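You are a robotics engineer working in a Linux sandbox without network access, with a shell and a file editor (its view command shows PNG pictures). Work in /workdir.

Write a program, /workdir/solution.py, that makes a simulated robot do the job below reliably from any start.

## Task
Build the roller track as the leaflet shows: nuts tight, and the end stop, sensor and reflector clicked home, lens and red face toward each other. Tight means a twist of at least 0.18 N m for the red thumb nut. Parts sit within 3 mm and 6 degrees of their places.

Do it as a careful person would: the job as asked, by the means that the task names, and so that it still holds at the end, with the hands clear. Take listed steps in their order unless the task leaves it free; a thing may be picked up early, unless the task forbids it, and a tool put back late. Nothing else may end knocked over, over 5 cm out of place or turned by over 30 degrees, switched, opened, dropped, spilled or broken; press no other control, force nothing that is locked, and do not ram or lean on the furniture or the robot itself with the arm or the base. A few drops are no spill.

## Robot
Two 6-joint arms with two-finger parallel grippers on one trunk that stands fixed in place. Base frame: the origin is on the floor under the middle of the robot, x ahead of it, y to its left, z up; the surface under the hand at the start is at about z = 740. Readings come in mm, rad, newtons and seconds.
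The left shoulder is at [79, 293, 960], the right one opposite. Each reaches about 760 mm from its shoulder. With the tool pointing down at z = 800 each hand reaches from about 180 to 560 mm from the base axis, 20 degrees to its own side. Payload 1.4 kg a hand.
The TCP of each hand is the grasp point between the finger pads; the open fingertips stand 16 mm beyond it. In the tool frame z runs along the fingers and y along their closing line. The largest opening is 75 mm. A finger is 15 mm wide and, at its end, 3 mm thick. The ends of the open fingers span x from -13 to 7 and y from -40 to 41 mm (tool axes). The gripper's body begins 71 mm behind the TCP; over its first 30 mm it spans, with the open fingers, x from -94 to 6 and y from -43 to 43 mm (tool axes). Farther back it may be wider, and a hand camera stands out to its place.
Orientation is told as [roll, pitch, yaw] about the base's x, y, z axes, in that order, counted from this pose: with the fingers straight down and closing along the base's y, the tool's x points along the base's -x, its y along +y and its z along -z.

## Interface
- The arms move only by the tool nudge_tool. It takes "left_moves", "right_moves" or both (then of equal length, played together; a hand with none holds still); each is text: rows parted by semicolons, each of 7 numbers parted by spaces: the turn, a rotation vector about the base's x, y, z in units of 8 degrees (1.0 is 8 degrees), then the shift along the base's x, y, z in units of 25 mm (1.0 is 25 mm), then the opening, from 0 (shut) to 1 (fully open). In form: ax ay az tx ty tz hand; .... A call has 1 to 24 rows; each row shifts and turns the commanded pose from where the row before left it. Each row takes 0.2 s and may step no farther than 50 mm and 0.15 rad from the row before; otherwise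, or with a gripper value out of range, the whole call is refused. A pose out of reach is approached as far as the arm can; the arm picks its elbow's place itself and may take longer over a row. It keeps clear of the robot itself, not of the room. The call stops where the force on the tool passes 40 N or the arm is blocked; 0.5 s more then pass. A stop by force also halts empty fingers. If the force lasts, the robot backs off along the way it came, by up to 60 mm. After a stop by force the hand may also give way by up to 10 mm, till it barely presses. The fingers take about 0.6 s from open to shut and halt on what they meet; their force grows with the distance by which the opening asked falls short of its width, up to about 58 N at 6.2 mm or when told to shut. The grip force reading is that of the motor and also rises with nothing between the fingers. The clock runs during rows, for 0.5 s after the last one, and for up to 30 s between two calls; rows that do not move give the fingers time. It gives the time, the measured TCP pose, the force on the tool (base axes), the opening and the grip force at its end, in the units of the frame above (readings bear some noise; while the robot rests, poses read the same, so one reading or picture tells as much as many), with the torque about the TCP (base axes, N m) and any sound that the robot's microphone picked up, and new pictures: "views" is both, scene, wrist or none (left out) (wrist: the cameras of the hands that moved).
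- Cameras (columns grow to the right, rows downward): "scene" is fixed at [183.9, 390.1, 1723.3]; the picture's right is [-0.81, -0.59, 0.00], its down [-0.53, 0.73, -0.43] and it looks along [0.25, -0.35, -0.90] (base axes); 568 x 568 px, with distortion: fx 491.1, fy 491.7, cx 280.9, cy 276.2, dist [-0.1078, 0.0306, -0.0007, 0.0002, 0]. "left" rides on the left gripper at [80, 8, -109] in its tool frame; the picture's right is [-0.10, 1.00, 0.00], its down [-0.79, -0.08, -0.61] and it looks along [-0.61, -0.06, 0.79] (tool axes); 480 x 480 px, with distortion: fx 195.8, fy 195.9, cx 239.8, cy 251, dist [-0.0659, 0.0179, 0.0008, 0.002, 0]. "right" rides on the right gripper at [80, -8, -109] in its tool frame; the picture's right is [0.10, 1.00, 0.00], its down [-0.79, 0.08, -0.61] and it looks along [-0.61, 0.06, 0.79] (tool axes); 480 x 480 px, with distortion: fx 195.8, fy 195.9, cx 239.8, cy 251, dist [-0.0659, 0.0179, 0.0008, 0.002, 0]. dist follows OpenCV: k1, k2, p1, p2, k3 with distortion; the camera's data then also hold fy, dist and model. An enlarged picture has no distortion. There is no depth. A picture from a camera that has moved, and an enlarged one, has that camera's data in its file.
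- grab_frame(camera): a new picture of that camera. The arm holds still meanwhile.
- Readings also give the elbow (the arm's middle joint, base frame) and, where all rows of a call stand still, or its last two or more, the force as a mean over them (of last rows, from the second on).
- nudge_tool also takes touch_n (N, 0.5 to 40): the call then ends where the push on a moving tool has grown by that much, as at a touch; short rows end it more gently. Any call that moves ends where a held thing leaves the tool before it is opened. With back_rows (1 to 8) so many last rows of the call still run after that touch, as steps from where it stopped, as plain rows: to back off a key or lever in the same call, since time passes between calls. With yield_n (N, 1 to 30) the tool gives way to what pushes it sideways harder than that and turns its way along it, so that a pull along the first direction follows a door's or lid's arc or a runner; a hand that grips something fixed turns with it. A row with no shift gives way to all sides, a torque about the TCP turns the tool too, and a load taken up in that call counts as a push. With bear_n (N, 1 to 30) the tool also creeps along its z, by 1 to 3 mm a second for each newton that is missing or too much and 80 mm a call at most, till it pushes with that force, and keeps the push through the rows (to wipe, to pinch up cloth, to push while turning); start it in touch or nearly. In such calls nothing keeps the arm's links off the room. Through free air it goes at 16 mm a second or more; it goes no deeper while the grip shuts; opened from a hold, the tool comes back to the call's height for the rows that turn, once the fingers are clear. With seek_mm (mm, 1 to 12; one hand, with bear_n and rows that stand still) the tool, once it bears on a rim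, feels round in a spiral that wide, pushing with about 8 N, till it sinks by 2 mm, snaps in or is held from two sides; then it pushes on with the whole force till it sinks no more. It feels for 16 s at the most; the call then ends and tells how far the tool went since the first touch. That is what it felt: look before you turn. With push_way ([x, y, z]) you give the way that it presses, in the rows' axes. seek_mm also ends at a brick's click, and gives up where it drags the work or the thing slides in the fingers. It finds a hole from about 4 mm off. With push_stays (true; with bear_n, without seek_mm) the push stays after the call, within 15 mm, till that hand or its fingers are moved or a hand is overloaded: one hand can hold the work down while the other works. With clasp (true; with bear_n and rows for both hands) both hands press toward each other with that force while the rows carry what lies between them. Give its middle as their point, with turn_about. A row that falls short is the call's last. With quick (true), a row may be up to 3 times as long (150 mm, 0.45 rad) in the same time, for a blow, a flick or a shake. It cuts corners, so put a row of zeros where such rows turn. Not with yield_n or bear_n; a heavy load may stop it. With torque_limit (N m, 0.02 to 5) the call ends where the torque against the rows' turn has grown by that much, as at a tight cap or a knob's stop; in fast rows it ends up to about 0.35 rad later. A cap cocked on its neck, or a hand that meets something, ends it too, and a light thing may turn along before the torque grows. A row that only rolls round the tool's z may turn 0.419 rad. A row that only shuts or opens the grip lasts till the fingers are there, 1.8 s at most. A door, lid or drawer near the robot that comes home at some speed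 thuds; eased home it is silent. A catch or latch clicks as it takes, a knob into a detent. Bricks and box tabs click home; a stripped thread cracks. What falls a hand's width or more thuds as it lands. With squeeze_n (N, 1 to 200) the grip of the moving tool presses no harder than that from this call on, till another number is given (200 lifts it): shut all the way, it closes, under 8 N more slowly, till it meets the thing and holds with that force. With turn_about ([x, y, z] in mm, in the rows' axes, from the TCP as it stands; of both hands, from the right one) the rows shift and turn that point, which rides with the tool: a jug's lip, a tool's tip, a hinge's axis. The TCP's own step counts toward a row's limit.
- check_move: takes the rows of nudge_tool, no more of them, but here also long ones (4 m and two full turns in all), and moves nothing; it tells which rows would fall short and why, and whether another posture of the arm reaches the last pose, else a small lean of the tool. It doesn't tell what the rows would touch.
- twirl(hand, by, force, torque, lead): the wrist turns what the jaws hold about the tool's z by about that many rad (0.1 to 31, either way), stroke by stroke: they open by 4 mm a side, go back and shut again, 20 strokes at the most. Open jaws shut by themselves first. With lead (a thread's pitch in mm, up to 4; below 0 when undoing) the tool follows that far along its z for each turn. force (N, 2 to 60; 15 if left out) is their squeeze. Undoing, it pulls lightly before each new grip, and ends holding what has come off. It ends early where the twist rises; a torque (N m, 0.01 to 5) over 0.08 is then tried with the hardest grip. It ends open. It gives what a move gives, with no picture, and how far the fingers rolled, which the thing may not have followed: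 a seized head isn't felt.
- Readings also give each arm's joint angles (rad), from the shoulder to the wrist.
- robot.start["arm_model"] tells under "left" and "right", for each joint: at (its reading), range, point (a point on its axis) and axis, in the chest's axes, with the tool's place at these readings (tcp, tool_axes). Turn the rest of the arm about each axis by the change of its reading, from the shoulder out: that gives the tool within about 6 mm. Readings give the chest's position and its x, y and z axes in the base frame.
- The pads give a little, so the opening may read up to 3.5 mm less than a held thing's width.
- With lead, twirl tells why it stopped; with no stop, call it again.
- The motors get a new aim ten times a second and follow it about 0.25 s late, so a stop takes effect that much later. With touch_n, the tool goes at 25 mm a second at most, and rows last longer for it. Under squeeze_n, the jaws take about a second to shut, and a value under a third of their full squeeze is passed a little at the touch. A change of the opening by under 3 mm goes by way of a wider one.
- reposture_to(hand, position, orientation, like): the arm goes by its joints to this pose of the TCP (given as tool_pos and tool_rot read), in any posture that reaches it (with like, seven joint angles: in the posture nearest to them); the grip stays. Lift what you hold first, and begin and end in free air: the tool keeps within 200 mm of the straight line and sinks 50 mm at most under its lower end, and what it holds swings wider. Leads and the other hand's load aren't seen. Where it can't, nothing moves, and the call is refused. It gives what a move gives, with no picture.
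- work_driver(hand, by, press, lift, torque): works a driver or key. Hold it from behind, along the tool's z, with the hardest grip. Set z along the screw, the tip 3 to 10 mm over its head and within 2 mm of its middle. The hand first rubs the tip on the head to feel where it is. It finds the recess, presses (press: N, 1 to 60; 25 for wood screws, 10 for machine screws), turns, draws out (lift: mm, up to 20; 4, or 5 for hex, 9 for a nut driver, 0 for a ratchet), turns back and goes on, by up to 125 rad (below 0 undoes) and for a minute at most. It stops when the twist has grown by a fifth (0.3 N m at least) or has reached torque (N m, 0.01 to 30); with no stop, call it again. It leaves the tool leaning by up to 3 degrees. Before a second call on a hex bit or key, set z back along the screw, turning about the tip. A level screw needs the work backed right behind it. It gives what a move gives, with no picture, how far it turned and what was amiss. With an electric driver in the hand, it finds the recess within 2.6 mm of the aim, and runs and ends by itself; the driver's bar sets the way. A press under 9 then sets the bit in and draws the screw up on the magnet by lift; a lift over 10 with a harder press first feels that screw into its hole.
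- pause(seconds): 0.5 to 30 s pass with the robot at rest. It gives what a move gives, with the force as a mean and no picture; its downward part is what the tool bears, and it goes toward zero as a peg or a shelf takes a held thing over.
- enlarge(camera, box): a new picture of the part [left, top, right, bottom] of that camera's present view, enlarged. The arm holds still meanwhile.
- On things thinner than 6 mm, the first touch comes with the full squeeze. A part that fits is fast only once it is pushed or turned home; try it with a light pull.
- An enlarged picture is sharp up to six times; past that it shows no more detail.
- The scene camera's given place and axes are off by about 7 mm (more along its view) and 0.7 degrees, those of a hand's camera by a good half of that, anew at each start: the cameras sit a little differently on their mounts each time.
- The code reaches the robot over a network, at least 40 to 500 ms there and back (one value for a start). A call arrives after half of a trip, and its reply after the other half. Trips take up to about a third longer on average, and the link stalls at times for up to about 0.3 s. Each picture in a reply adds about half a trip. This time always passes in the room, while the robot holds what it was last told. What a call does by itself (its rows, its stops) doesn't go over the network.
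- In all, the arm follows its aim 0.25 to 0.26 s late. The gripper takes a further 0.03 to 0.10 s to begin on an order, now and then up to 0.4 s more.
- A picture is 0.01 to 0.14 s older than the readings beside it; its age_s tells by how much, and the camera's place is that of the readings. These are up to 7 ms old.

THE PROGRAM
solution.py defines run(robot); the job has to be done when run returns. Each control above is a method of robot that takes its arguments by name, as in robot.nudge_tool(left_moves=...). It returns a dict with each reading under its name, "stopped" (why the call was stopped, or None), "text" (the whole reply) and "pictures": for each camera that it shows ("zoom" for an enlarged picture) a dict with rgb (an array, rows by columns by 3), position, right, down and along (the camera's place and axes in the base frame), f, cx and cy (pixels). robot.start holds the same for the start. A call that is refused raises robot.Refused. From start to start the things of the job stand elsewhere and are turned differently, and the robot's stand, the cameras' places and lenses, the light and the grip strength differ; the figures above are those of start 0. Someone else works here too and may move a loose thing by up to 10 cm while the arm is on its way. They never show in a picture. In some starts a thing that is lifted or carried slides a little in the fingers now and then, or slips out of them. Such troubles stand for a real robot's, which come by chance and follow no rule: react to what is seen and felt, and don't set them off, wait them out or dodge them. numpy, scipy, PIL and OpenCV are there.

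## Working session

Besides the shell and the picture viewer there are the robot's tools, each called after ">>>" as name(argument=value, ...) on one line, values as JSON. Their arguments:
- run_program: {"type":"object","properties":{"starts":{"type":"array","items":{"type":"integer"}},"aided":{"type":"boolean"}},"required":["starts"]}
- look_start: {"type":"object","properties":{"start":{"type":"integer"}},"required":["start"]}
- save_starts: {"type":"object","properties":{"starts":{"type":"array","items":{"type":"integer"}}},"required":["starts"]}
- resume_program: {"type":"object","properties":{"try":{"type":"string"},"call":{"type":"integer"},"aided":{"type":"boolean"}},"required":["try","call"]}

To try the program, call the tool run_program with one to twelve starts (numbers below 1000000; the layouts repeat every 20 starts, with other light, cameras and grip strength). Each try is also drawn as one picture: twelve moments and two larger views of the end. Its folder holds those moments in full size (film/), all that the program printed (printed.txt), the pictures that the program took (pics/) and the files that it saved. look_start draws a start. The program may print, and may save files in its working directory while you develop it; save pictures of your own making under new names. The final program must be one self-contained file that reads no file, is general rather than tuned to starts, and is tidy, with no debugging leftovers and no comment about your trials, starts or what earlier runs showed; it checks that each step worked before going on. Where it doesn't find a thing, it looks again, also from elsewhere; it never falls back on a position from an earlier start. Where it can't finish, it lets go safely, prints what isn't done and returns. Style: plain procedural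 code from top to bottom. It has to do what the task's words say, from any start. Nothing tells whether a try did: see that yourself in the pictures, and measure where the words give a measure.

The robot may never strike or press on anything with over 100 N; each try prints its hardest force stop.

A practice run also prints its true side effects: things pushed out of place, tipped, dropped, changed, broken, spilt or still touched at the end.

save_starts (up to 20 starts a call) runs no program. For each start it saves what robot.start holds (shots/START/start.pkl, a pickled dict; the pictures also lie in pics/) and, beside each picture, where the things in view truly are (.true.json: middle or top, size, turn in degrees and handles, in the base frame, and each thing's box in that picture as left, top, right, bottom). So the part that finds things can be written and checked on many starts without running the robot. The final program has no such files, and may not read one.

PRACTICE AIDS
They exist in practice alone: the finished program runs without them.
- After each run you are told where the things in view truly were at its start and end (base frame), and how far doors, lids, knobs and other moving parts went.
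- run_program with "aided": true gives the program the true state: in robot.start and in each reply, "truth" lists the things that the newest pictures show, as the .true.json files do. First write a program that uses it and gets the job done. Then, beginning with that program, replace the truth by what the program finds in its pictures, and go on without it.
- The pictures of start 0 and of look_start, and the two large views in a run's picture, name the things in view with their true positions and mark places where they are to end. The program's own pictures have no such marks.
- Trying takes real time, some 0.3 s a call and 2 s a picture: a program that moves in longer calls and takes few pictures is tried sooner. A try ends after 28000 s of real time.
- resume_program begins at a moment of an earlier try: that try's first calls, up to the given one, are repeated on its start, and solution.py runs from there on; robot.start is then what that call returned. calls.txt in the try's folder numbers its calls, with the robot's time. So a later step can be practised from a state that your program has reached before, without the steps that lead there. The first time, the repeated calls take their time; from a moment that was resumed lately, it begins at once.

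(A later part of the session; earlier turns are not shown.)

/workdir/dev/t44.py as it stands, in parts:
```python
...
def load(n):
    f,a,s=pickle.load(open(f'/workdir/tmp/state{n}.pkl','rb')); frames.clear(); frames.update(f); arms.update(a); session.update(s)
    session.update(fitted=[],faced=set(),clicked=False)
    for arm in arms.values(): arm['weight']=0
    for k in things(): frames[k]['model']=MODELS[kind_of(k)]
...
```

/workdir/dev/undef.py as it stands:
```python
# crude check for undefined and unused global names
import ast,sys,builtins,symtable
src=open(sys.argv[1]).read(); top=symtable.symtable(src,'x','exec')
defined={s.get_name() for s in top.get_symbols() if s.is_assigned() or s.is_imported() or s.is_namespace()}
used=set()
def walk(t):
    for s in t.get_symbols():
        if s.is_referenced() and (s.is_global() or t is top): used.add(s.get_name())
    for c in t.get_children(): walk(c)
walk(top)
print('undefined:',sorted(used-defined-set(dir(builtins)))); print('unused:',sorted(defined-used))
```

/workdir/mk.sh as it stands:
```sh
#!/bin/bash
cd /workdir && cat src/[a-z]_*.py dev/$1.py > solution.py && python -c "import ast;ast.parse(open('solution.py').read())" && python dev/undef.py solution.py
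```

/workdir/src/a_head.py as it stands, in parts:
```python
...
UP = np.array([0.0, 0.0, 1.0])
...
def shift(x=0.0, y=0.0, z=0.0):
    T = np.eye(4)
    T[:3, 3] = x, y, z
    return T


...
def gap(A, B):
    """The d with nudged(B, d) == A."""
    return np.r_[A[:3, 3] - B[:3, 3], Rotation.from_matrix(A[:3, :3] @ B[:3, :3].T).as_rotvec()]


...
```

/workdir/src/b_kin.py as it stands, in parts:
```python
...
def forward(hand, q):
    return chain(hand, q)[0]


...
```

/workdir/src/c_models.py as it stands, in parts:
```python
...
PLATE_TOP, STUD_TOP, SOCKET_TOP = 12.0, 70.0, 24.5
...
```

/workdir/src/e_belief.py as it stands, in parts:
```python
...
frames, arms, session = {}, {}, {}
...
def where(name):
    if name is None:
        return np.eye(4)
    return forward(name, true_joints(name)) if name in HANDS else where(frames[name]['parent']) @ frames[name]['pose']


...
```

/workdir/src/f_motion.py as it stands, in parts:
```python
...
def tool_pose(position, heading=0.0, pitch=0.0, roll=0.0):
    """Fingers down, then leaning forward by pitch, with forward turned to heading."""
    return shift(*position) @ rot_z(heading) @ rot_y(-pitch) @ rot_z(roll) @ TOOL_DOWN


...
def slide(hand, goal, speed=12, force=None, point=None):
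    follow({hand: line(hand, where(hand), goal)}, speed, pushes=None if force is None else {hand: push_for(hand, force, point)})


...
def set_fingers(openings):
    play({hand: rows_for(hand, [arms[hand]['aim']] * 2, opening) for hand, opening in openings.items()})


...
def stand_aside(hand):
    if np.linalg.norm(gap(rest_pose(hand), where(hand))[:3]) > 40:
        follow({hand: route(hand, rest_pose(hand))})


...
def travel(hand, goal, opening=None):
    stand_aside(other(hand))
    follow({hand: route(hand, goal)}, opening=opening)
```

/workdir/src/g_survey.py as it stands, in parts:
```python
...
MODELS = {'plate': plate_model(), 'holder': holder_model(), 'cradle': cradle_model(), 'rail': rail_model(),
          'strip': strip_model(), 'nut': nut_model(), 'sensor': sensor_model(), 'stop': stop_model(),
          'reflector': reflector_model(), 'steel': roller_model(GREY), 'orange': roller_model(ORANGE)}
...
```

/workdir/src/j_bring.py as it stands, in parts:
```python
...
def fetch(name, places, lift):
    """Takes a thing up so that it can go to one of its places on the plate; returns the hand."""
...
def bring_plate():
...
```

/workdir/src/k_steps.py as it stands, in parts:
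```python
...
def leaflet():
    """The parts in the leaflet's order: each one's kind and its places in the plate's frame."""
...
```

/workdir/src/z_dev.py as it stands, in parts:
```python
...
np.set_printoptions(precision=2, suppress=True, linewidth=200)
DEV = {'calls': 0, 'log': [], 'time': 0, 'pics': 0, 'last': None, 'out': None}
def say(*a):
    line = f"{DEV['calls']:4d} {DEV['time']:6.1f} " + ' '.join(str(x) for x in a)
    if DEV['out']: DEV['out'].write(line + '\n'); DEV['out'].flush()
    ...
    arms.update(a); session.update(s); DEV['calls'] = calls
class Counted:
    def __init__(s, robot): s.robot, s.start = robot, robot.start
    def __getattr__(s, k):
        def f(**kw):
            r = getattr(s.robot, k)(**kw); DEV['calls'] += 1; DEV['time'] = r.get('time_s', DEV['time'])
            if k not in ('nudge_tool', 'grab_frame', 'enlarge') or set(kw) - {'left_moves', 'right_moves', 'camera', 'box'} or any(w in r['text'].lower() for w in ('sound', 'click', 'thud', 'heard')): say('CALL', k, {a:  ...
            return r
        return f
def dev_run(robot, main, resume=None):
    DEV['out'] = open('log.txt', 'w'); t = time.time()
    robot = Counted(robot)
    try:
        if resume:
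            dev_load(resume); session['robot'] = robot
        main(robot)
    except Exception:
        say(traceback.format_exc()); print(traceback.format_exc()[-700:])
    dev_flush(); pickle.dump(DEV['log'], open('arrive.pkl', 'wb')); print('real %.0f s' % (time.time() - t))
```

View /workdir/runs/015_start2/film.png

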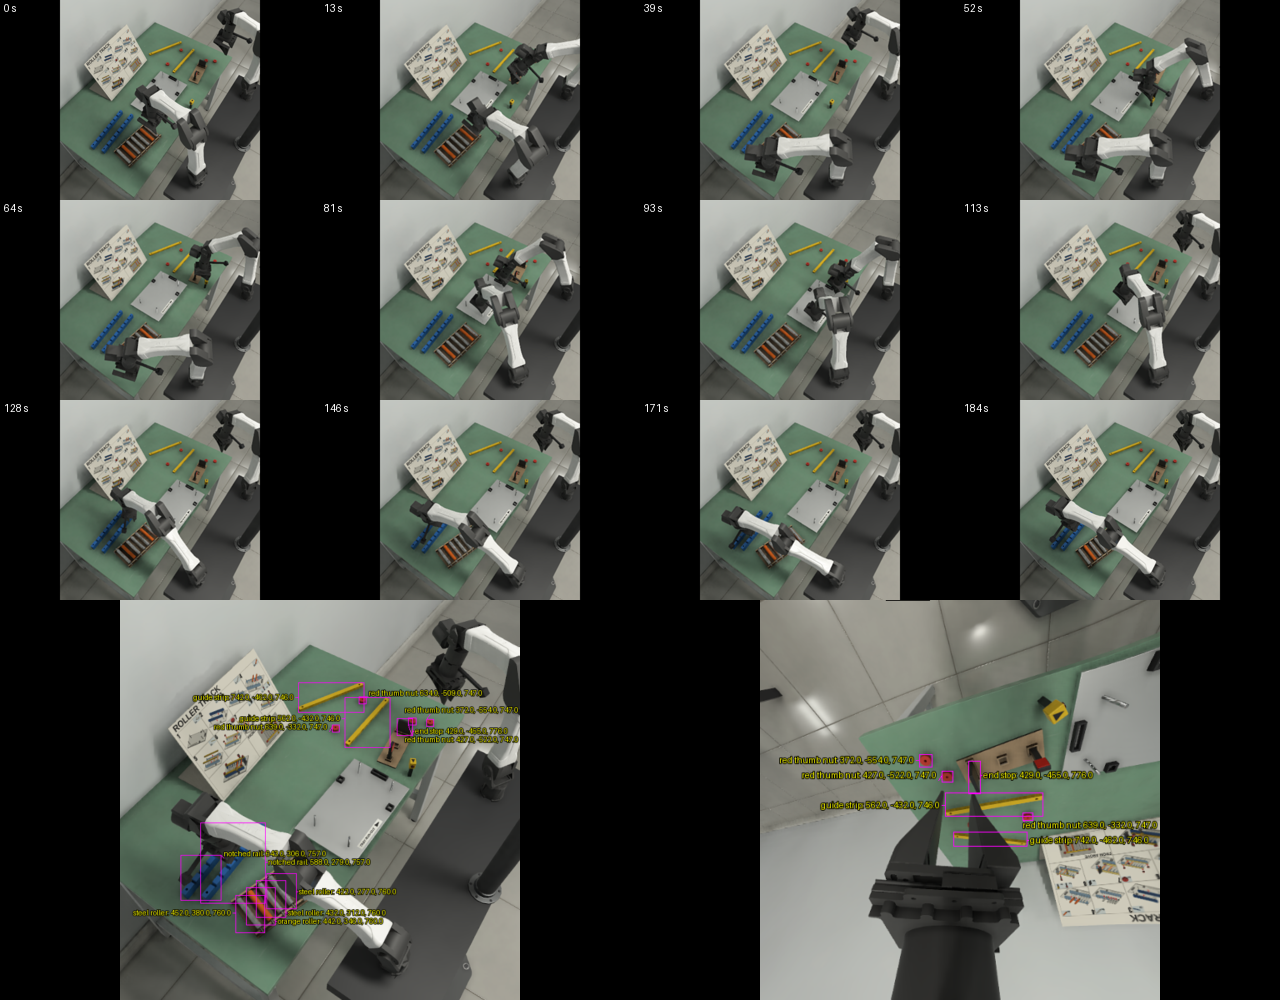

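```bash
cd /workdir && awk '$1>=93 && $1<=131' runs/015_start2/log.txt | grep -e arrive -e STOP | cut -c1-200; python - <<'EOF'
exec(open('/workdir/dev/vl.py').read())
for c,h,b,g,t,aim,rd,way,p in pickle.load(open('runs/015_start2/arrive.pkl','rb')):
    if 95<=c<=113: print(c,'goal',g,'true',t,'aim',aim,'read',rd)
EOF
```

```text
  94  113.4   arrive r free move [ -87. -264.   59.] off [21.56  4.25 18.39] dq [  54   80 -160  100   24   64] F [ 1.  -0.4 -1.7]
  96  117.5   arrive l free move [156. 293. -68.] off [ -23.8  -161.     29.85] dq [ 411   98 -332   87  385 1150] F [ 0.6 -0.3  0.1]
  99  120.2   arrive l free move [ 29. 158. -64.] off [ -38.75 -139.4    42.56] dq [ 369 -107   25  -18  348 1005] F [ 8.5 -2.8  1.1]
 101  121.7   arrive l free move [ 23. 130. -40.] off [ -22.88 -153.99   49.98] dq [ 360  213 -616  356  259  956] F [-0.9  0.9 -0.2]
 102  122.6   arrive l free move [ 21. 149. -52.] off [ -22.75 -151.8    54.13] dq [ 344   10 -237   81  226  939] F [ 0.8  1.2 -2.2]
 103  123.4   arrive l free move [ 22. 152. -54.] off [ -19.33 -159.55   61.85] dq [ 354  -39 -172   28  222  971] F [-1.6  0.9  0.7]
 104  124.2   arrive l free move [ 17. 157. -61.] off [ -17.75 -161.75   62.08] dq [ 361  -17 -219   47  236  991] F [-1.8  0.6 -0.3]
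 106  128.1   arrive l free move [ 38. 177. -93.] off [ -41.56 -114.58   57.41] dq [ 309 -296  322 -184  290  862] F [ 3.7 -1.1 -0.7]
 107  129.8   arrive l free move [ 26. 112. -50.] off [ -96.78 -201.32    7.22] dq [ 492  404 -760  714  304 1339] F [-12.9   8.5   8.6]
 109  132.1   arrive l free move [ 90. 208. -10.] off [ -95.5  -206.75    7.04] dq [ 413  -19   70   48    3 1163] F [ 8.2 -6.2  7.9]
 111  134.7   arrive l free move [ 88. 210.  -2.] off [-111.89 -213.82  -17.11] dq [ 449  206 -238  303   17 1240] F [ 3.1 -3.   0.3]
 114  138.2   arrive l free move [ 0. -0. 49.] off [-11.06  -4.32 -47.54] dq [  -4  196 -151   59  -69  -37] F [2.6 0.5 5.3]
 115  139.4 STOPPED stopped in row 3 (left hand): the force on the tool passed its limit at 52 N (the readings are from after the stop); the commanded pose is now the measured one
 117  148.3   arrive l free move [132. 210.  72.] off [17.18  0.89  5.5 ] dq [ -35 -208  416 -392 -124   37] F [-6.3 -1.3  0.1]
 119  150.8   arrive l free move [-21.  -3. -43.] off [ 4.28 -4.61 -2.12] dq [  5  29 -47  19 -15 -28] F [-7.1 -0.1  0.2]
 121  152.2   arrive l free move [-7.  7.  2.] off [ 0.63 -1.53  7.51] dq [  0  24 -75  59 -11   1] F [-8.  -1.3 -0.4]
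 122  153.5   arrive l free move [-1.  2. -8.] off [10.67  0.78 17.4 ] dq [  0   2 -73  26  -5   6] F [-2.4  0.3  0.1]
 123  154.9   arrive l free move [-11.  -1. -17.] off [11.47  2.15 14.18] dq [  0   5 -68  19   3 -20] F [5.5 1.  0. ]
 124  156.4   arrive l free move [-11.  -2. -14.] off [10.19 -2.72 11.25] dq [  0   7 -55   9 -25   5] F [ 6.6  0.9 -0.5]
 125  158.8   arrive l free move [-10.   3. -40.] off [ 8.51  6.11 16.53] dq [-19 -38  14 -20 -30 -16] F [5.9 0.8 4.3]
 126  160.2   arrive l free move [ -9.  -6. -16.] off [ 8.59  5.86 15.28] dq [-12 -22 -16  -4 -10  13] F [-0.5  3.2  7. ]
 127  161.7   arrive l free move [ -9.  -6. -15.] off [10.28 -1.15 14.64] dq [  0 -35  14 -32 -18   1] F [ 4.2  3.9 10.6]
 128  163.1   arrive l free move [-10.   1. -15.] off [10.1  -1.08 13.85] dq [  0 -13 -26   2 -17   0] F [ 3.7  4.1 14.7]
 131  168.2   arrive l free move [ 0.  0. 49.] off [3.72 2.88 1.7 ] dq [ 12  10 -37  15  53   0] F [-4.7 -0.4 -1.9]
96 goal [-0.15  1.16  0.64  1.4   1.05 -1.68] true [ 0.26  1.26  0.3   1.49  1.43 -0.53] aim [-0.12  1.16  0.62  1.37  1.08 -1.6 ] read [ 0.29  1.25  0.3   1.47  1.45 -0.46]
99 goal [-0.15  1.21  0.66  1.32  1.05 -1.67] true [ 0.22  1.11  0.69  1.3   1.4  -0.67] aim [-0.13  1.21  0.66  1.29  1.05 -1.62] read [ 0.24  1.1   0.69  1.28  1.41 -0.6 ]
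101 goal [-0.09  1.08  0.89  1.17  1.18 -1.46] true [ 0.27  1.29  0.28  1.52  1.44 -0.5 ] aim [-0.09  1.06  0.9   1.14  1.17 -1.42] read [ 0.3   1.29  0.27  1.51  1.46 -0.44]
102 goal [-0.07  1.29  0.48  1.46  1.22 -1.42] true [ 0.27  1.3   0.24  1.54  1.45 -0.48] aim [-0.08  1.06  0.5   1.42  1.2  -1.39] read [ 0.31  1.3   0.24  1.53  1.46 -0.41]
103 goal [-0.07  1.3   0.46  1.48  1.23 -1.42] true [ 0.29  1.27  0.29  1.5   1.45 -0.45] aim [-0.09  1.06  0.49  1.42  1.19 -1.4 ] read [ 0.32  1.26  0.29  1.49  1.46 -0.38]
104 goal [-0.07  1.27  0.54  1.44  1.21 -1.41] true [ 0.29  1.25  0.32  1.49  1.45 -0.42] aim [-0.1   1.06  0.58  1.37  1.17 -1.4 ] read [ 0.33  1.24  0.32  1.47  1.47 -0.35]
106 goal [-0.15  1.24  0.73  1.23  1.05 -1.67] true [ 0.16  0.94  1.05  1.04  1.34 -0.81] aim [-0.2   1.24  0.75  1.19  0.99 -1.68] read [ 0.18  0.94  1.05  1.03  1.36 -0.75]
107 goal [-0.12  0.94  1.27  0.79  1.13 -1.49] true [ 0.37  1.35  0.51  1.5   1.44 -0.15] aim [-0.18  1.24  1.32  0.72  1.06 -1.51] read [ 0.4   1.34  0.51  1.49  1.45 -0.08]
109 goal [-0.03  1.23  0.71  1.29  1.44 -1.38] true [ 0.38  1.21  0.78  1.34  1.44 -0.22] aim [-0.1   1.21  0.77  1.21  1.06 -1.41] read [ 0.41  1.21  0.78  1.32  1.46 -0.15]
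111 goal [-0.04  1.05  1.05  1.04  1.44 -1.39] true [ 0.41  1.25  0.82  1.34  1.46 -0.15] aim [-0.11  1.03  1.1   0.96  1.06 -1.43] read [ 0.44  1.24  0.81  1.33  1.48 -0.08]
```

```bash
cd /workdir && sed -n 90,100p runs/015_start2/calls.txt; python - <<'EOF'
s=open('/workdir/src/z_dev.py').read()
old=s[s.index("class Counted:"):s.index("def dev_run")]
new='''class Counted:
    def __init__(s, robot): s.robot, s.start = robot, robot.start
    def __getattr__(s, k):
        def f(**kw):
            r = getattr(s.robot, k)(**kw); DEV['calls'] += 1; DEV['time'] = r.get('time_s', DEV['time'])
            DEV['rec'].append((DEV['calls'], k, kw, {a: b for a, b in r.items() if a != 'pictures'}))
            extra = [l for l in r['text'].split('\\n') if l.strip() and not l.startswith(('left_', 'right_', 'chest', 'time_s'))]
            if k not in ('grab_frame', 'enlarge') and (k != 'nudge_tool' or set(kw) - {'left_moves', 'right_moves'} or not set(extra) <= DEV['usual']):
                say('CALL', k, {a: b if 'moves' not in a else b.count(';') + 1 for a, b in kw.items()}, '->', r['stopped'], '|', ' / '.join(extra)[:600], [x for x in r if not x.startswith(('left_', 'right_', 'chest')) and x not in ('time_s', 'text', 'stopped', 'pictures')])
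            return r
        return f
_fit_model = fit_model
def fit_model(view, model, guess, spread, others):
    fit = _fit_model(view, model, guess, spread, others)
    if DEV['out'] and DEV['calls'] > 21:
        key = lambda m: next((k for k, v in MODELS.items() if v is m), m)
        DEV['fits'].append((DEV['calls'], view['hand'], session['casts'][view['hand']], key(model), guess, spread.astype(np.float32), [(key(m), T.astype(np.float32)) for m, T in others], {k: v for k, v in fit.items() if k != 'information'}))
    return fit
'''
s=s.replace(old,new).replace("'last': None, 'out': None}","'last': None, 'out': None, 'rec': [], 'fits': [], 'usual': set()}")
s=s.replace("pickle.dump(DEV['log'], open('arrive.pkl', 'wb'));","pickle.dump(DEV['log'], open('arrive.pkl', 'wb')); pickle.dump(DEV['rec'], open('rec.pkl', 'wb')); pickle.dump(DEV['fits'], open('fits.pkl', 'wb'));")
s=s.replace("print(traceback.format_exc()[-700:])","print(traceback.format_exc()[-150:])")
open('/workdir/src/z_dev.py','w').write(s)
EOF
cat > dev/r1.py <<'EOF'
def main(robot):
    hand='left'; name='rail 1'
    places=leaflet()[0][1]
    try: fetch(name, places, 68)
    except Trouble as e: say(e)
def run(robot): dev_run(robot, main, '/workdir/runs/015_start2/ck/93.pkl')
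EOF
./mk.sh r1; ls runs/015_start2/ck
```

```text
90 106.7 s nudge_tool
91 109.2 s nudge_tool
92 109.3 s grab_frame
93 109.7 s grab_frame
94 113.4 s nudge_tool
95 116.1 s nudge_tool
96 117.5 s nudge_tool
97 117.6 s grab_frame
98 118.6 s nudge_tool
99 120.2 s nudge_tool
100 120.4 s grab_frame
undefined: []
unused: ['bear', 'begin', 'bring_plate', 'build', 'find_everything', 'on_table', 'run', 'sigmas_of', 'wrap']
21.pkl
93.pkl
```

>>> resume_program(try="015_start2", call=93)

```text
start 2: the program ran to its end; ended at 148 s after 20 calls; force stops 0; side effects: none; picture: runs/016_start2/film.png
truly, at the start (base frame, mm): notched rail middle [575.0, 289.0, 757.0], turned -88.0 degrees; guide strip middle [562.0, -432.0, 746.0], turned 89.0 degrees; notched rail middle [643.0, 306.0, 757.0], turned -87.0 degrees; guide strip middle [742.0, -462.0, 746.0], turned 64.0 degrees; steel roller middle [446.0, 310.0, 760.0], turned -98.0 degrees; steel roller middle [457.0, 381.0, 760.0], turned -98.0 degrees; steel roller middle [425.0, 169.0, 760.0], turned -98.0 degrees; steel roller middle [441.0, 275.0, 760.0], turned -98.0 degrees; orange roller middle [430.0, 203.0, 760.0], turned -98.0 degrees; steel roller middle [436.0, 240.0, 760.0], turned -98.0 degrees; orange roller middle [451.0, 346.0, 760.0], turned -98.0 degrees; red thumb nut middle [372.0, -554.0, 747.0], turned 15.0 degrees; red thumb nut middle [639.0, -332.0, 747.0], turned -146.0 degrees; red thumb nut middle [634.0, -509.0, 747.0], turned 100.0 degrees; red thumb nut middle [427.0, -522.0, 747.0], turned 79.0 degrees; end stop middle [429.0, -455.0, 776.0], turned -83.0 degrees
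truly, at the end (base frame, mm): notched rail middle [575.0, 289.0, 757.0], turned -88.0 degrees; guide strip middle [562.0, -432.0, 746.0], turned 89.0 degrees; notched rail middle [643.0, 306.0, 757.0], turned -87.0 degrees; guide strip middle [742.0, -462.0, 746.0], turned 64.0 degrees; steel roller middle [436.0, 295.0, 760.0], turned -103.0 degrees; steel roller middle [453.0, 365.0, 760.0], turned -104.0 degrees; steel roller middle [398.0, 155.0, 760.0], turned -104.0 degrees; steel roller middle [428.0, 260.0, 760.0], turned -104.0 degrees; orange roller middle [411.0, 190.0, 760.0], turned -104.0 degrees; steel roller middle [420.0, 225.0, 760.0], turned -104.0 degrees; orange roller middle [444.0, 329.0, 760.0], turned -104.0 degrees; red thumb nut middle [372.0, -554.0, 747.0], turned 15.0 degrees; red thumb nut middle [639.0, -332.0, 747.0], turned -146.0 degrees; red thumb nut middle [634.0, -509.0, 747.0], turned 100.0 degrees; red thumb nut middle [427.0, -522.0, 747.0], turned 79.0 degrees; end stop middle [429.0, -455.0, 776.0], turned -83.0 degrees
real 31 s
```

```bash
cd /workdir && head -12 runs/016_start2/log.txt | cut -c1-700; python - <<'EOF'
exec(open('/workdir/dev/vl.py').read())
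rec=pickle.load(open('runs/016_start2/rec.pkl','rb'))
print(rec[1][3]['text']); 
for c,k,kw,r in rec[1:3]:
    rows=np.array([[float(x) for x in l.split()] for l in kw['left_moves'].split(';')]); print(rows*[8,8,8,25,25,25,75]); print(r['left_tool_pos'],r['left_tool_rot'])
f,a,s,c=pickle.load(open('runs/015_start2/ck/93.pkl','rb')); print(a['left']['aim'],a['left']['read'],forward('left',a['left']['aim']))
EOF
```

```text
  93    0.0 take left rail 1 {'pitch': 30, 'width': 16, 'opening': 28, 'final': True, 'cost': 0.36} [574.02, 298.74, 739.9] 0.84
  94  113.4 CALL nudge_tool {'right_moves': 14} -> None | right joints allow a turn about the tool's z of: [2.269, -1.92] ["right joints allow a turn about the tool's z of"]
  94  113.4   arrive r free move [ -87. -264.   59.] off [21.76  4.26 18.48] dq [  54   82 -162  102   24   64] F [ 0.3  1.2 -1.3]
  95  116.1 CALL nudge_tool {'left_moves': 24} -> None | left hand out of reach, approached as far as the arm can: row 10 (row 10: joint 4 at its end (1 is at the shoulder); short by 10.0 mm and 0.035 rad) / left joints allow a turn about the tool's z of: [1.571, 0.0] ['left hand out of reach, approached as far as the arm can', "left joints allow a turn about the tool's z of"]
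  96  117.5 CALL nudge_tool {'left_moves': 4} -> None | left joints allow a turn about the tool's z of: [1.571, 0.0] ["left joints allow a turn about the tool's z of"]
  96  117.5   arrive l free move [155. 293. -69.] off [ -23.84 -161.67   32.62] dq [ 412   72 -291   66  384 1147] F [-2.4  0.7  0.1]
  97  117.5   fit rail 1 ov0 share 0.97 sup 0.88 n 138 surprise 2.5 slack 0
  98  118.6 CALL nudge_tool {'left_moves': 24} -> None | left hand out of reach, approached as far as the arm can: row 1 (row 1: joint 4 at its end (1 is at the shoulder); short by 23.0 mm and 0.105 rad) / left joints allow a turn about the tool's z of: [1.571, 0.0] ['left hand out of reach, approached as far as the arm can', "left joints allow a turn about the tool's z of"]
  99  120.1 CALL nudge_tool {'left_moves': 4} -> None | left joints allow a turn about the tool's z of: [1.396, -2.618] ["left joints allow a turn about the tool's z of"]
  99  120.1   arrive l free move [ 28. 159. -67.] off [ -39.77 -148.4    47.58] dq [ 391  -61  -83   51  370 1069] F [ 5.5 -2.2  1.3]
 100  120.1   fit rail 1 ov1 share 0.96 sup 0.86 n 71 surprise 1.2 slack 0
 101  121.2 CALL nudge_tool {'left_moves': 20} -> None | left hand out of reach, approached as far as the arm can: row 1 (row 1: joint 4 at its end (1 is at the shoulder); short by 10.0 mm and 0.052 rad) / left joints allow a turn about the tool's z of: [1.571, 0.0] ['left hand out of reach, approached as far as the arm can', "left joints allow a turn about the tool's z of"]
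time_s: 116.1
left_tool_pos: [531.7, 161.8, 910.0]
left_tool_rot: [-0.042, -0.183, -0.754]
left_wrist_force: [-7.5, 2.1, -1.6]
left_wrist_torque: [-0.05, -0.28, 0.02]
left_gripper_width: 27.7
left_grip_force: 0.2
left_joint angles: [0.284, 1.093, 0.0, 0.424, 1.48, 1.45, -0.464]
left_elbow: [304.0, 229.1, 1081.0]
left hand out of reach, approached as far as the arm can: row 10 (row 10: joint 4 at its end (1 is at the shoulder); short by 10.0 mm and 0.035 rad)
right_tool_pos: [309.5, -445.5, 980.1]
right_tool_rot: [-0.007, -0.106, -0.375]
right_wrist_force: [0.2, 0.2, -2.0]
right_wrist_torque: [-0.02, -0.04, 0.01]
right_gripper_width: 25.7
right_grip_force: 0.1
right_joint angles: [-0.513, 0.129, 0.0, 1.674, 1.232, 1.562, -0.136]
right_elbow: [107.0, -327.1, 1221.9]
left joints allow a turn about the tool's z of: [1.571, 0.0]
chest position: [-0.1, 0.1, 959.8]
chest axes: [[1.0, 0.0, 0.0], [0.0, 1.0, 0.0], [0.0, 0.0, 1.0]]
[[ 1.74  4.45 -4.32 31.61  5.99 -0.69 28.  ]
 [ 0.71  1.88 -4.82  9.42 14.72 -0.74 28.  ]
 [ 0.41  1.73 -4.85  9.4  15.11 -0.67 28.  ]
 [ 0.11  1.57 -4.87  9.36 15.45 -0.66 28.  ]
 [-0.17  1.38 -4.88  9.29 15.75 -0.71 28.  ]
 [-0.44  1.17 -4.88  9.18 16.   -0.79 28.  ]
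 [-0.69  0.94 -4.86  9.05 16.21 -0.91 28.  ]
 [-0.92  0.69 -4.84  8.87 16.37 -1.04 28.  ]
 [-1.13  0.43 -4.8   8.67 16.48 -1.19 28.  ]
 [-1.32  0.15 -4.75  8.42 16.55 -1.33 28.  ]
 [-1.49 -0.15 -4.69  8.14 16.57 -1.45 28.  ]
 [-1.63 -0.45 -4.61  7.83 16.55 -1.54 28.  ]
 [-1.12 -0.46 -2.93  4.87 10.63 -1.02 28.  ]
 [-1.08 -0.55 -2.69  4.4   9.88 -0.96 28.  ]
 [-1.11 -0.66 -2.66  4.27  9.85 -0.95 28.  ]
 [-1.14 -0.78 -2.62  4.13  9.82 -0.94 28.  ]
 [-1.16 -0.9  -2.58  3.99  9.78 -0.91 28.  ]
 [-1.17 -1.02 -2.53  3.84  9.74 -0.86 28.  ]
 [-1.18 -1.14 -2.49  3.69  9.69 -0.8  28.  ]
 [-1.18 -1.26 -2.44  3.53  9.65 -0.73 28.  ]
 [-1.17 -1.38 -2.39  3.36  9.61 -0.64 28.  ]
 [-1.16 -1.5  -2.34  3.2   9.57 -0.53 28.  ]
 [-1.14 -1.62 -2.28  3.02  9.53 -0.41 28.  ]
 [-0.91 -1.27 -1.79  3.35  7.65 -5.4  28.  ]]
[531.7, 161.8, 910.0] [-0.042, -0.183, -0.754]
[[  0.72   1.2   -0.37   3.31  -6.41 -27.33  28.  ]
 [  0.07  -0.58   0.     6.75   0.42 -11.18  28.  ]
 [  0.02   0.15  -0.     1.39   0.29  -6.99  28.  ]
 [  0.     0.     0.     0.     0.     0.    28.  ]]
[543.5, 156.4, 867.5] [-0.051, -0.168, -0.754]
[0.72 0.47 1.54 0.83 1.82 0.76] [0.68 0.6  1.33 0.96 1.78 0.69] [[ -0.93  -0.07   0.37 387.68]
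 [ -0.07   1.     0.    27.65]
 [ -0.37  -0.03  -0.93 901.49]
 [  0.     0.     0.     1.  ]]
```

```bash
cd /workdir && awk '$1>=41 && $1<=94' runs/015_start2/log.txt | grep -e arrive -e STOP -e ' plate \[' | cut -c1-200; sed -n 60,92p runs/015_start2/calls.txt | grep nudge | tr '\n' ' '; grep -c . runs/016_start2/log.txt;  grep -e CALL runs/016_start2/log.txt | cut -c1-260 | tail -12
```

```text
  42   69.0   arrive l free move [ 179. -401. -101.] off [-0.17 -1.93  2.21] dq [ 1 -3 -2  1 -7  2] F [1.3 0.5 2.1]
  42   69.0   arrive r free move [150. 101.   6.] off [-0.32  1.51 -1.44] dq [ 3  3  1 -3 -2  2] F [ 0.9 -1.4  1.6]
  45   71.7   arrive l free move [ -2.  -1. -36.] off [-1.62 -0.92 -2.51] dq [ 2  2  7 -5 -4  4] F [-6.   4.4  0.8]
  45   71.7   arrive r free move [ -0.  -1. -31.] off [1.28 0.74 0.76] dq [  1   5 -11   7  -2  -2] F [1.2 0.3 2.2]
  48   73.9   arrive l free move [  1.   1. -31.] off [-0.19 -0.7   0.97] dq [  1   4 -11  10  -3  -6] F [-0.5 -0.9  1.2]
  48   73.9   arrive r free move [ -2.  -0. -34.] off [0.2  0.48 0.7 ] dq [ 0  0 -3  3 -1  1] F [-3.  -1.9  1. ]
  51   75.6 plate [-139.07, -1.22, -3.43, 0.0, -0.0, -0.0]
  52   78.2   arrive l push move [-40.  -0.  -1.] off [18.49 -2.09  0.99] dq [ -6   3 -10 -57  31   2] F [10.2  0.   1. ]
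  52   78.2   arrive r push move [-40.  -0.  -1.] off [19.52  0.03  0.85] dq [ -4  -3   4 -82  19  -2] F [11.   0.1  0.6]
  54   78.2 plate [-121.21, -0.22, -3.95, 0.0, -0.0, -0.0]
  55   81.4   arrive l push move [-40.  -0.  -1.] off [ 9.62 -1.66  1.48] dq [  0  -2  -1 -34  25   7] F [10.7 -0.8  0. ]
  55   81.4   arrive r push move [-40.  -0.  -1.] off [9.78 0.22 1.1 ] dq [  0   2  -4 -34  13  -2] F [ 9.7 -0.3 -0.8]
  57   81.4 plate [-92.78, 0.2, -4.26, 0.0, -0.0, -0.0]
  58   84.6   arrive l push move [-40.   0.  -2.] off [ 4.84 -1.45  2.01] dq [  2  -3  -2 -14  16   4] F [ 9.6 -1.1  0. ]
  58   84.6   arrive r push move [-40.   0.  -2.] off [ 1.8  -0.41  1.48] dq [-1 -4  1 -4  5  3] F [ 9.8 -0.8  0.8]
  60   84.6 plate [-57.73, 1.51, -4.52, 0.0, -0.0, 0.01]
  61   87.8   arrive l push move [-41.   0.  -3.] off [ 3.94 -0.98  3.39] dq [  2  -9   1 -11  14  -4] F [11.5 -1.8  0.5]
  61   87.8   arrive r push move [-39.   0.  -3.] off [2.9  0.28 2.78] dq [ 0 -5 -6  2  6  4] F [9.4 0.8 2.7]
  63   87.8 plate [-22.72, 0.91, -4.67, 0.0, -0.0, 0.01]
  64   90.5   arrive l push move [-24.   0.  -5.] off [ 7.31 -1.16  4.81] dq [ -5  -3 -15   2  14  -2] F [12.2 -3.2  1.5]
  64   90.5   arrive r push move [-21.   0.  -5.] off [ 6.12 -0.13  4.69] dq [ -3  -7 -14   6   7  -3] F [10.6 -0.5  4.6]
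  66   90.5 plate [-7.48, 0.77, -4.69, 0.0, -0.01, 0.01]
  67   92.5   arrive l push move [-9.  0. -5.] off [ 6.37 -0.13  4.56] dq [ -4 -10  -2 -11  16  -6] F [12.5 -3.5  4.1]
  67   92.5   arrive r push move [-7.  0. -5.] off [ 4.91 -0.1   4.7 ] dq [ -3 -10  -9   5   6  -1] F [10.1 -0.1  5.3]
  69   92.5 plate [-5.73, 0.32, -4.66, 0.0, -0.01, 0.01]
  70   94.0   arrive l push move [-7. -0. -5.] off [6.73 0.06 4.89] dq [-10  -2 -20  12   4 -15] F [11.6 -1.7  2.8]
  70   94.0   arrive r push move [-5. -0. -5.] off [ 4.36 -0.02  4.45] dq [ -5  -7 -14  12  -1  -8] F [ 9.9 -1.8  5.2]
  72   94.0 plate [-5.61, 0.42, -4.7, 0.0, -0.01, 0.01]
  73   95.6   arrive l push move [-7. -0. -5.] off [7.09 0.35 5.06] dq [-17   1 -29  23 -10 -24] F [10.5 -2.   3.7]
  73   95.6   arrive r push move [-5. -0. -5.] off [ 3.62 -0.15  4.47] dq [ -3  -5 -21  26   4   0] F [ 8.9 -1.4  9.6]
  75   95.6 plate [-5.59, 0.27, -4.66, 0.0, -0.01, 0.01]
  76   97.3   arrive l push move [-7. -0. -5.] off [7.04 0.35 4.95] dq [-18   1 -28  22 -12 -26] F [7.3 0.8 3.6]
  76   97.3   arrive r push move [-5. -0. -5.] off [3.95 0.01 4.29] dq [ -2 -10  -7   5   6  -1] F [ 8.2 -1.3 10.3]
  78   97.3 plate [-5.56, 0.34, -4.61, 0.0, -0.01, 0.01]
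  79   99.1   arrive l push move [-7. -0. -5.] off [6.86 0.25 5.  ] dq [-17   4 -34  30 -12 -25] F [8.1 1.  5.6]
  79   99.1   arrive r push move [-5. -0. -5.] off [4.89 0.32 5.  ] dq [ -5  -4 -25  28   0   0] F [ 7.3 -1.5 10.3]
  81   99.1 plate [-5.53, 0.28, -4.6, 0.0, -0.01, 0.01]
  82  100.7   arrive l push move [-7. -0. -5.] off [6.84 0.31 4.96] dq [-17   3 -32  27 -12 -24] F [7.8 0.3 4.1]
  82  100.7   arrive r push move [-5. -0. -5.] off [4.45 0.17 4.75] dq [ -4  -4 -23  27   2   0] F [ 6.9 -0.6 10.3]
  84  100.7 plate [-5.55, 0.2, -4.58, 0.0, -0.01, 0.01]
  85  102.3   arrive l push move [-7. -0. -5.] off [6.91 0.39 4.81] dq [-17   3 -30  25 -12 -25] F [ 7.8 -0.1  5.1]
  85  102.3   arrive r push move [-5. -0. -5.] off [6.71 0.96 6.35] dq [ -5  -4 -31  32   1   2] F [ 9.1 -1.1  7.1]
  88  104.2   arrive l push move [0. 0. 0.] off [ 4.92 -0.01  4.98] dq [ -42   53 -129  151  -83  -55] F [-6.5  4.9 -2.7]
  88  104.2   arrive r push move [0. 0. 0.] off [2.65 0.57 4.44] dq [ -4  12 -54  77  -2   9] F [-2.8 -1.6 -6.4]
  90  106.7   arrive l push move [0. 0. 0.] off [27.68 -4.86 16.51] dq [ -46   54 -167  114  -37  -73] F [-4.1  2.2  0.4]
  90  106.7   arrive r push move [0. 0. 0.] off [20.04  5.62 18.76] dq [  -8   26 -144  144   -2    4] F [-2.8 -0.6  0.6]
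  91  109.2   arrive l free move [ 0.  0. 70.] off [27.01 -3.42 10.12] dq [ -43  117 -227  134  -39  -70] F [ 0.3  0.2 -2.3]
  91  109.2   arrive r free move [ 0. -0. 70.] off [21.13  5.54 16.95] dq [  -8   88 -181  131   -1    5] F [-0.9  0.4 -2.5]
  94  113.4   arrive r free move [ -87. -264.   59.] off [21.56  4.25 18.39] dq [  54   80 -160  100   24   64] F [ 1.  -0.4 -1.7]
61 87.8 s nudge_tool 64 90.5 s nudge_tool 67 92.5 s nudge_tool 70 94.0 s nudge_tool 73 95.6 s nudge_tool 76 97.3 s nudge_tool 79 99.1 s nudge_tool 82 100.7 s nudge_tool 85 102.3 s nudge_tool 88 104.2 s nudge_tool 89 105.7 s nudge_tool 90 106.7 s nudge_tool 91 109.2 s nudge_tool 36
 102  122.5 CALL nudge_tool {'left_moves': 20} -> None | left hand out of reach, approached as far as the arm can: row 1 (row 1: joint 4 at its end (1 is at the shoulder); short by 42.0 mm and 0.14 rad) / left joints allow a turn about the tool's z of: [1.571,
 103  123.4 CALL nudge_tool {'left_moves': 20} -> None | left hand out of reach, approached as far as the arm can: row 1 (row 1: joint 4 at its end (1 is at the shoulder); short by 37.0 mm and 0.122 rad) / left joints allow a turn about the tool's z of: [1.571
 104  124.2 CALL nudge_tool {'left_moves': 21} -> None | left hand out of reach, approached as far as the arm can: row 1 (row 1: joint 4 at its end (1 is at the shoulder); short by 27.0 mm and 0.105 rad) / left joints allow a turn about the tool's z of: [1.745
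 105  125.1 CALL nudge_tool {'left_moves': 24} -> None | left hand out of reach, approached as far as the arm can: row 1 (row 1: joint 4 at its end (1 is at the shoulder); short by 30.0 mm and 0.122 rad) / left joints allow a turn about the tool's z of: [1.745
 106  128.3 CALL nudge_tool {'left_moves': 13} -> None | left joints allow a turn about the tool's z of: [1.222, -2.967] ["left joints allow a turn about the tool's z of"]
 107  132.3 CALL nudge_tool {'left_moves': 17} -> None | left joints allow a turn about the tool's z of: [1.396, -2.793] ["left joints allow a turn about the tool's z of"]
 108  137.8 CALL nudge_tool {'left_moves': 24} -> None | left joints allow a turn about the tool's z of: [1.396, -2.793] ["left joints allow a turn about the tool's z of"]
 109  138.6 CALL nudge_tool {'left_moves': 1} -> None | left joints allow a turn about the tool's z of: [1.396, -2.793] ["left joints allow a turn about the tool's z of"]
 110  142.7 CALL nudge_tool {'left_moves': 17} -> None | left joints allow a turn about the tool's z of: [1.396, -2.793] ["left joints allow a turn about the tool's z of"]
 111  143.9 CALL nudge_tool {'left_moves': 2} -> None | left joints allow a turn about the tool's z of: [1.396, -2.793] ["left joints allow a turn about the tool's z of"]
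 112  145.1 CALL nudge_tool {'left_moves': 2} -> None | left joints allow a turn about the tool's z of: [1.396, -2.793] ["left joints allow a turn about the tool's z of"]
 113  147.6 CALL nudge_tool {'left_moves': 9} -> None | left joints allow a turn about the tool's z of: [1.396, -2.793] ["left joints allow a turn about the tool's z of"]
```

```bash
cd /workdir && sed -i "s/if l.strip() and not l.startswith(('left_', 'right_', 'chest', 'time_s'))\]/if l.strip() and not l.startswith(('left_', 'right_', 'chest', 'time_s')) and 'joints allow a turn' not in l]/; s/if not x.startswith(('left_', 'right_', 'chest')) and x not in/if not x.startswith(('left_', 'right_', 'chest')) and 'joints allow' not in x and x not in/" src/z_dev.py && cat > dev/r1.py <<'EOF'
def main(robot):
    bring_plate()
    hand='right'
    stand_aside('left')
    # how far may the command lead?  press the shut fingertips on the plate
    set_fingers({hand:0})
    spot=where('plate')@shift(60,0,PLATE_TOP+16)
    goal=tool_pose(spot[:3,3],30,0,0)
    travel(hand,shift(0,0,20)@goal); slide(hand,goal,4,force=-2*UP)
    for f in (5,10,15,20,25,30,35,25,10,2):
        slide(hand,goal,4,force=-f*UP); say('press',f,arms[hand]['force'],gap(forward(hand,arms[hand]['aim']),forward(hand,arms[hand]['read'])))
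    slide(hand,shift(0,0,40)@goal)
    slide(hand,shift(0,0,70)@goal)
def run(robot): dev_run(robot, main, '/workdir/runs/015_start2/ck/21.pkl')
EOF
./mk.sh r1
```

```text
undefined: []
unused: ['bear', 'begin', 'build', 'find_everything', 'on_table', 'run', 'sigmas_of', 'wrap']
```

>>> resume_program(try="015_start2", call=21)

```text
start 2: the program ran to its end; ended at 146 s after 89 calls; force stops 0; side effects: none; picture: runs/017_start2/film.png
truly, at the start (base frame, mm): notched rail middle [575.0, 289.0, 757.0], turned -88.0 degrees; guide strip middle [562.0, -432.0, 746.0], turned 89.0 degrees; notched rail middle [643.0, 306.0, 757.0], turned -87.0 degrees; guide strip middle [742.0, -462.0, 746.0], turned 64.0 degrees; steel roller middle [446.0, 310.0, 760.0], turned -98.0 degrees; steel roller middle [457.0, 381.0, 760.0], turned -98.0 degrees; steel roller middle [425.0, 169.0, 760.0], turned -98.0 degrees; steel roller middle [441.0, 275.0, 760.0], turned -98.0 degrees; orange roller middle [430.0, 203.0, 760.0], turned -98.0 degrees; steel roller middle [436.0, 240.0, 760.0], turned -98.0 degrees; orange roller middle [451.0, 346.0, 760.0], turned -98.0 degrees; red thumb nut middle [372.0, -554.0, 747.0], turned 15.0 degrees; red thumb nut middle [639.0, -332.0, 747.0], turned -146.0 degrees; red thumb nut middle [634.0, -509.0, 747.0], turned 100.0 degrees; red thumb nut middle [427.0, -522.0, 747.0], turned 79.0 degrees; end stop middle [429.0, -455.0, 776.0], turned -83.0 degrees
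truly, at the end (base frame, mm): notched rail middle [575.0, 289.0, 757.0], turned -88.0 degrees; guide strip middle [562.0, -432.0, 746.0], turned 89.0 degrees; notched rail middle [643.0, 306.0, 757.0], turned -87.0 degrees; guide strip middle [742.0, -462.0, 746.0], turned 64.0 degrees; steel roller middle [446.0, 310.0, 760.0], turned -98.0 degrees; steel roller middle [457.0, 381.0, 760.0], turned -98.0 degrees; steel roller middle [425.0, 169.0, 760.0], turned -98.0 degrees; steel roller middle [441.0, 275.0, 760.0], turned -98.0 degrees; orange roller middle [430.0, 203.0, 760.0], turned -98.0 degrees; steel roller middle [436.0, 240.0, 760.0], turned -98.0 degrees; orange roller middle [451.0, 346.0, 760.0], turned -98.0 degrees; red thumb nut middle [639.0, -332.0, 747.0], turned -146.0 degrees; red thumb nut middle [634.0, -509.0, 747.0], turned 100.0 degrees; red thumb nut middle [427.0, -522.0, 747.0], turned 79.0 degrees; end stop middle [429.0, -455.0, 776.0], turned -83.0 degrees; yellow sensor middle [321.0, -302.0, 779.0], turned 29.0 degrees
real 175 s
```

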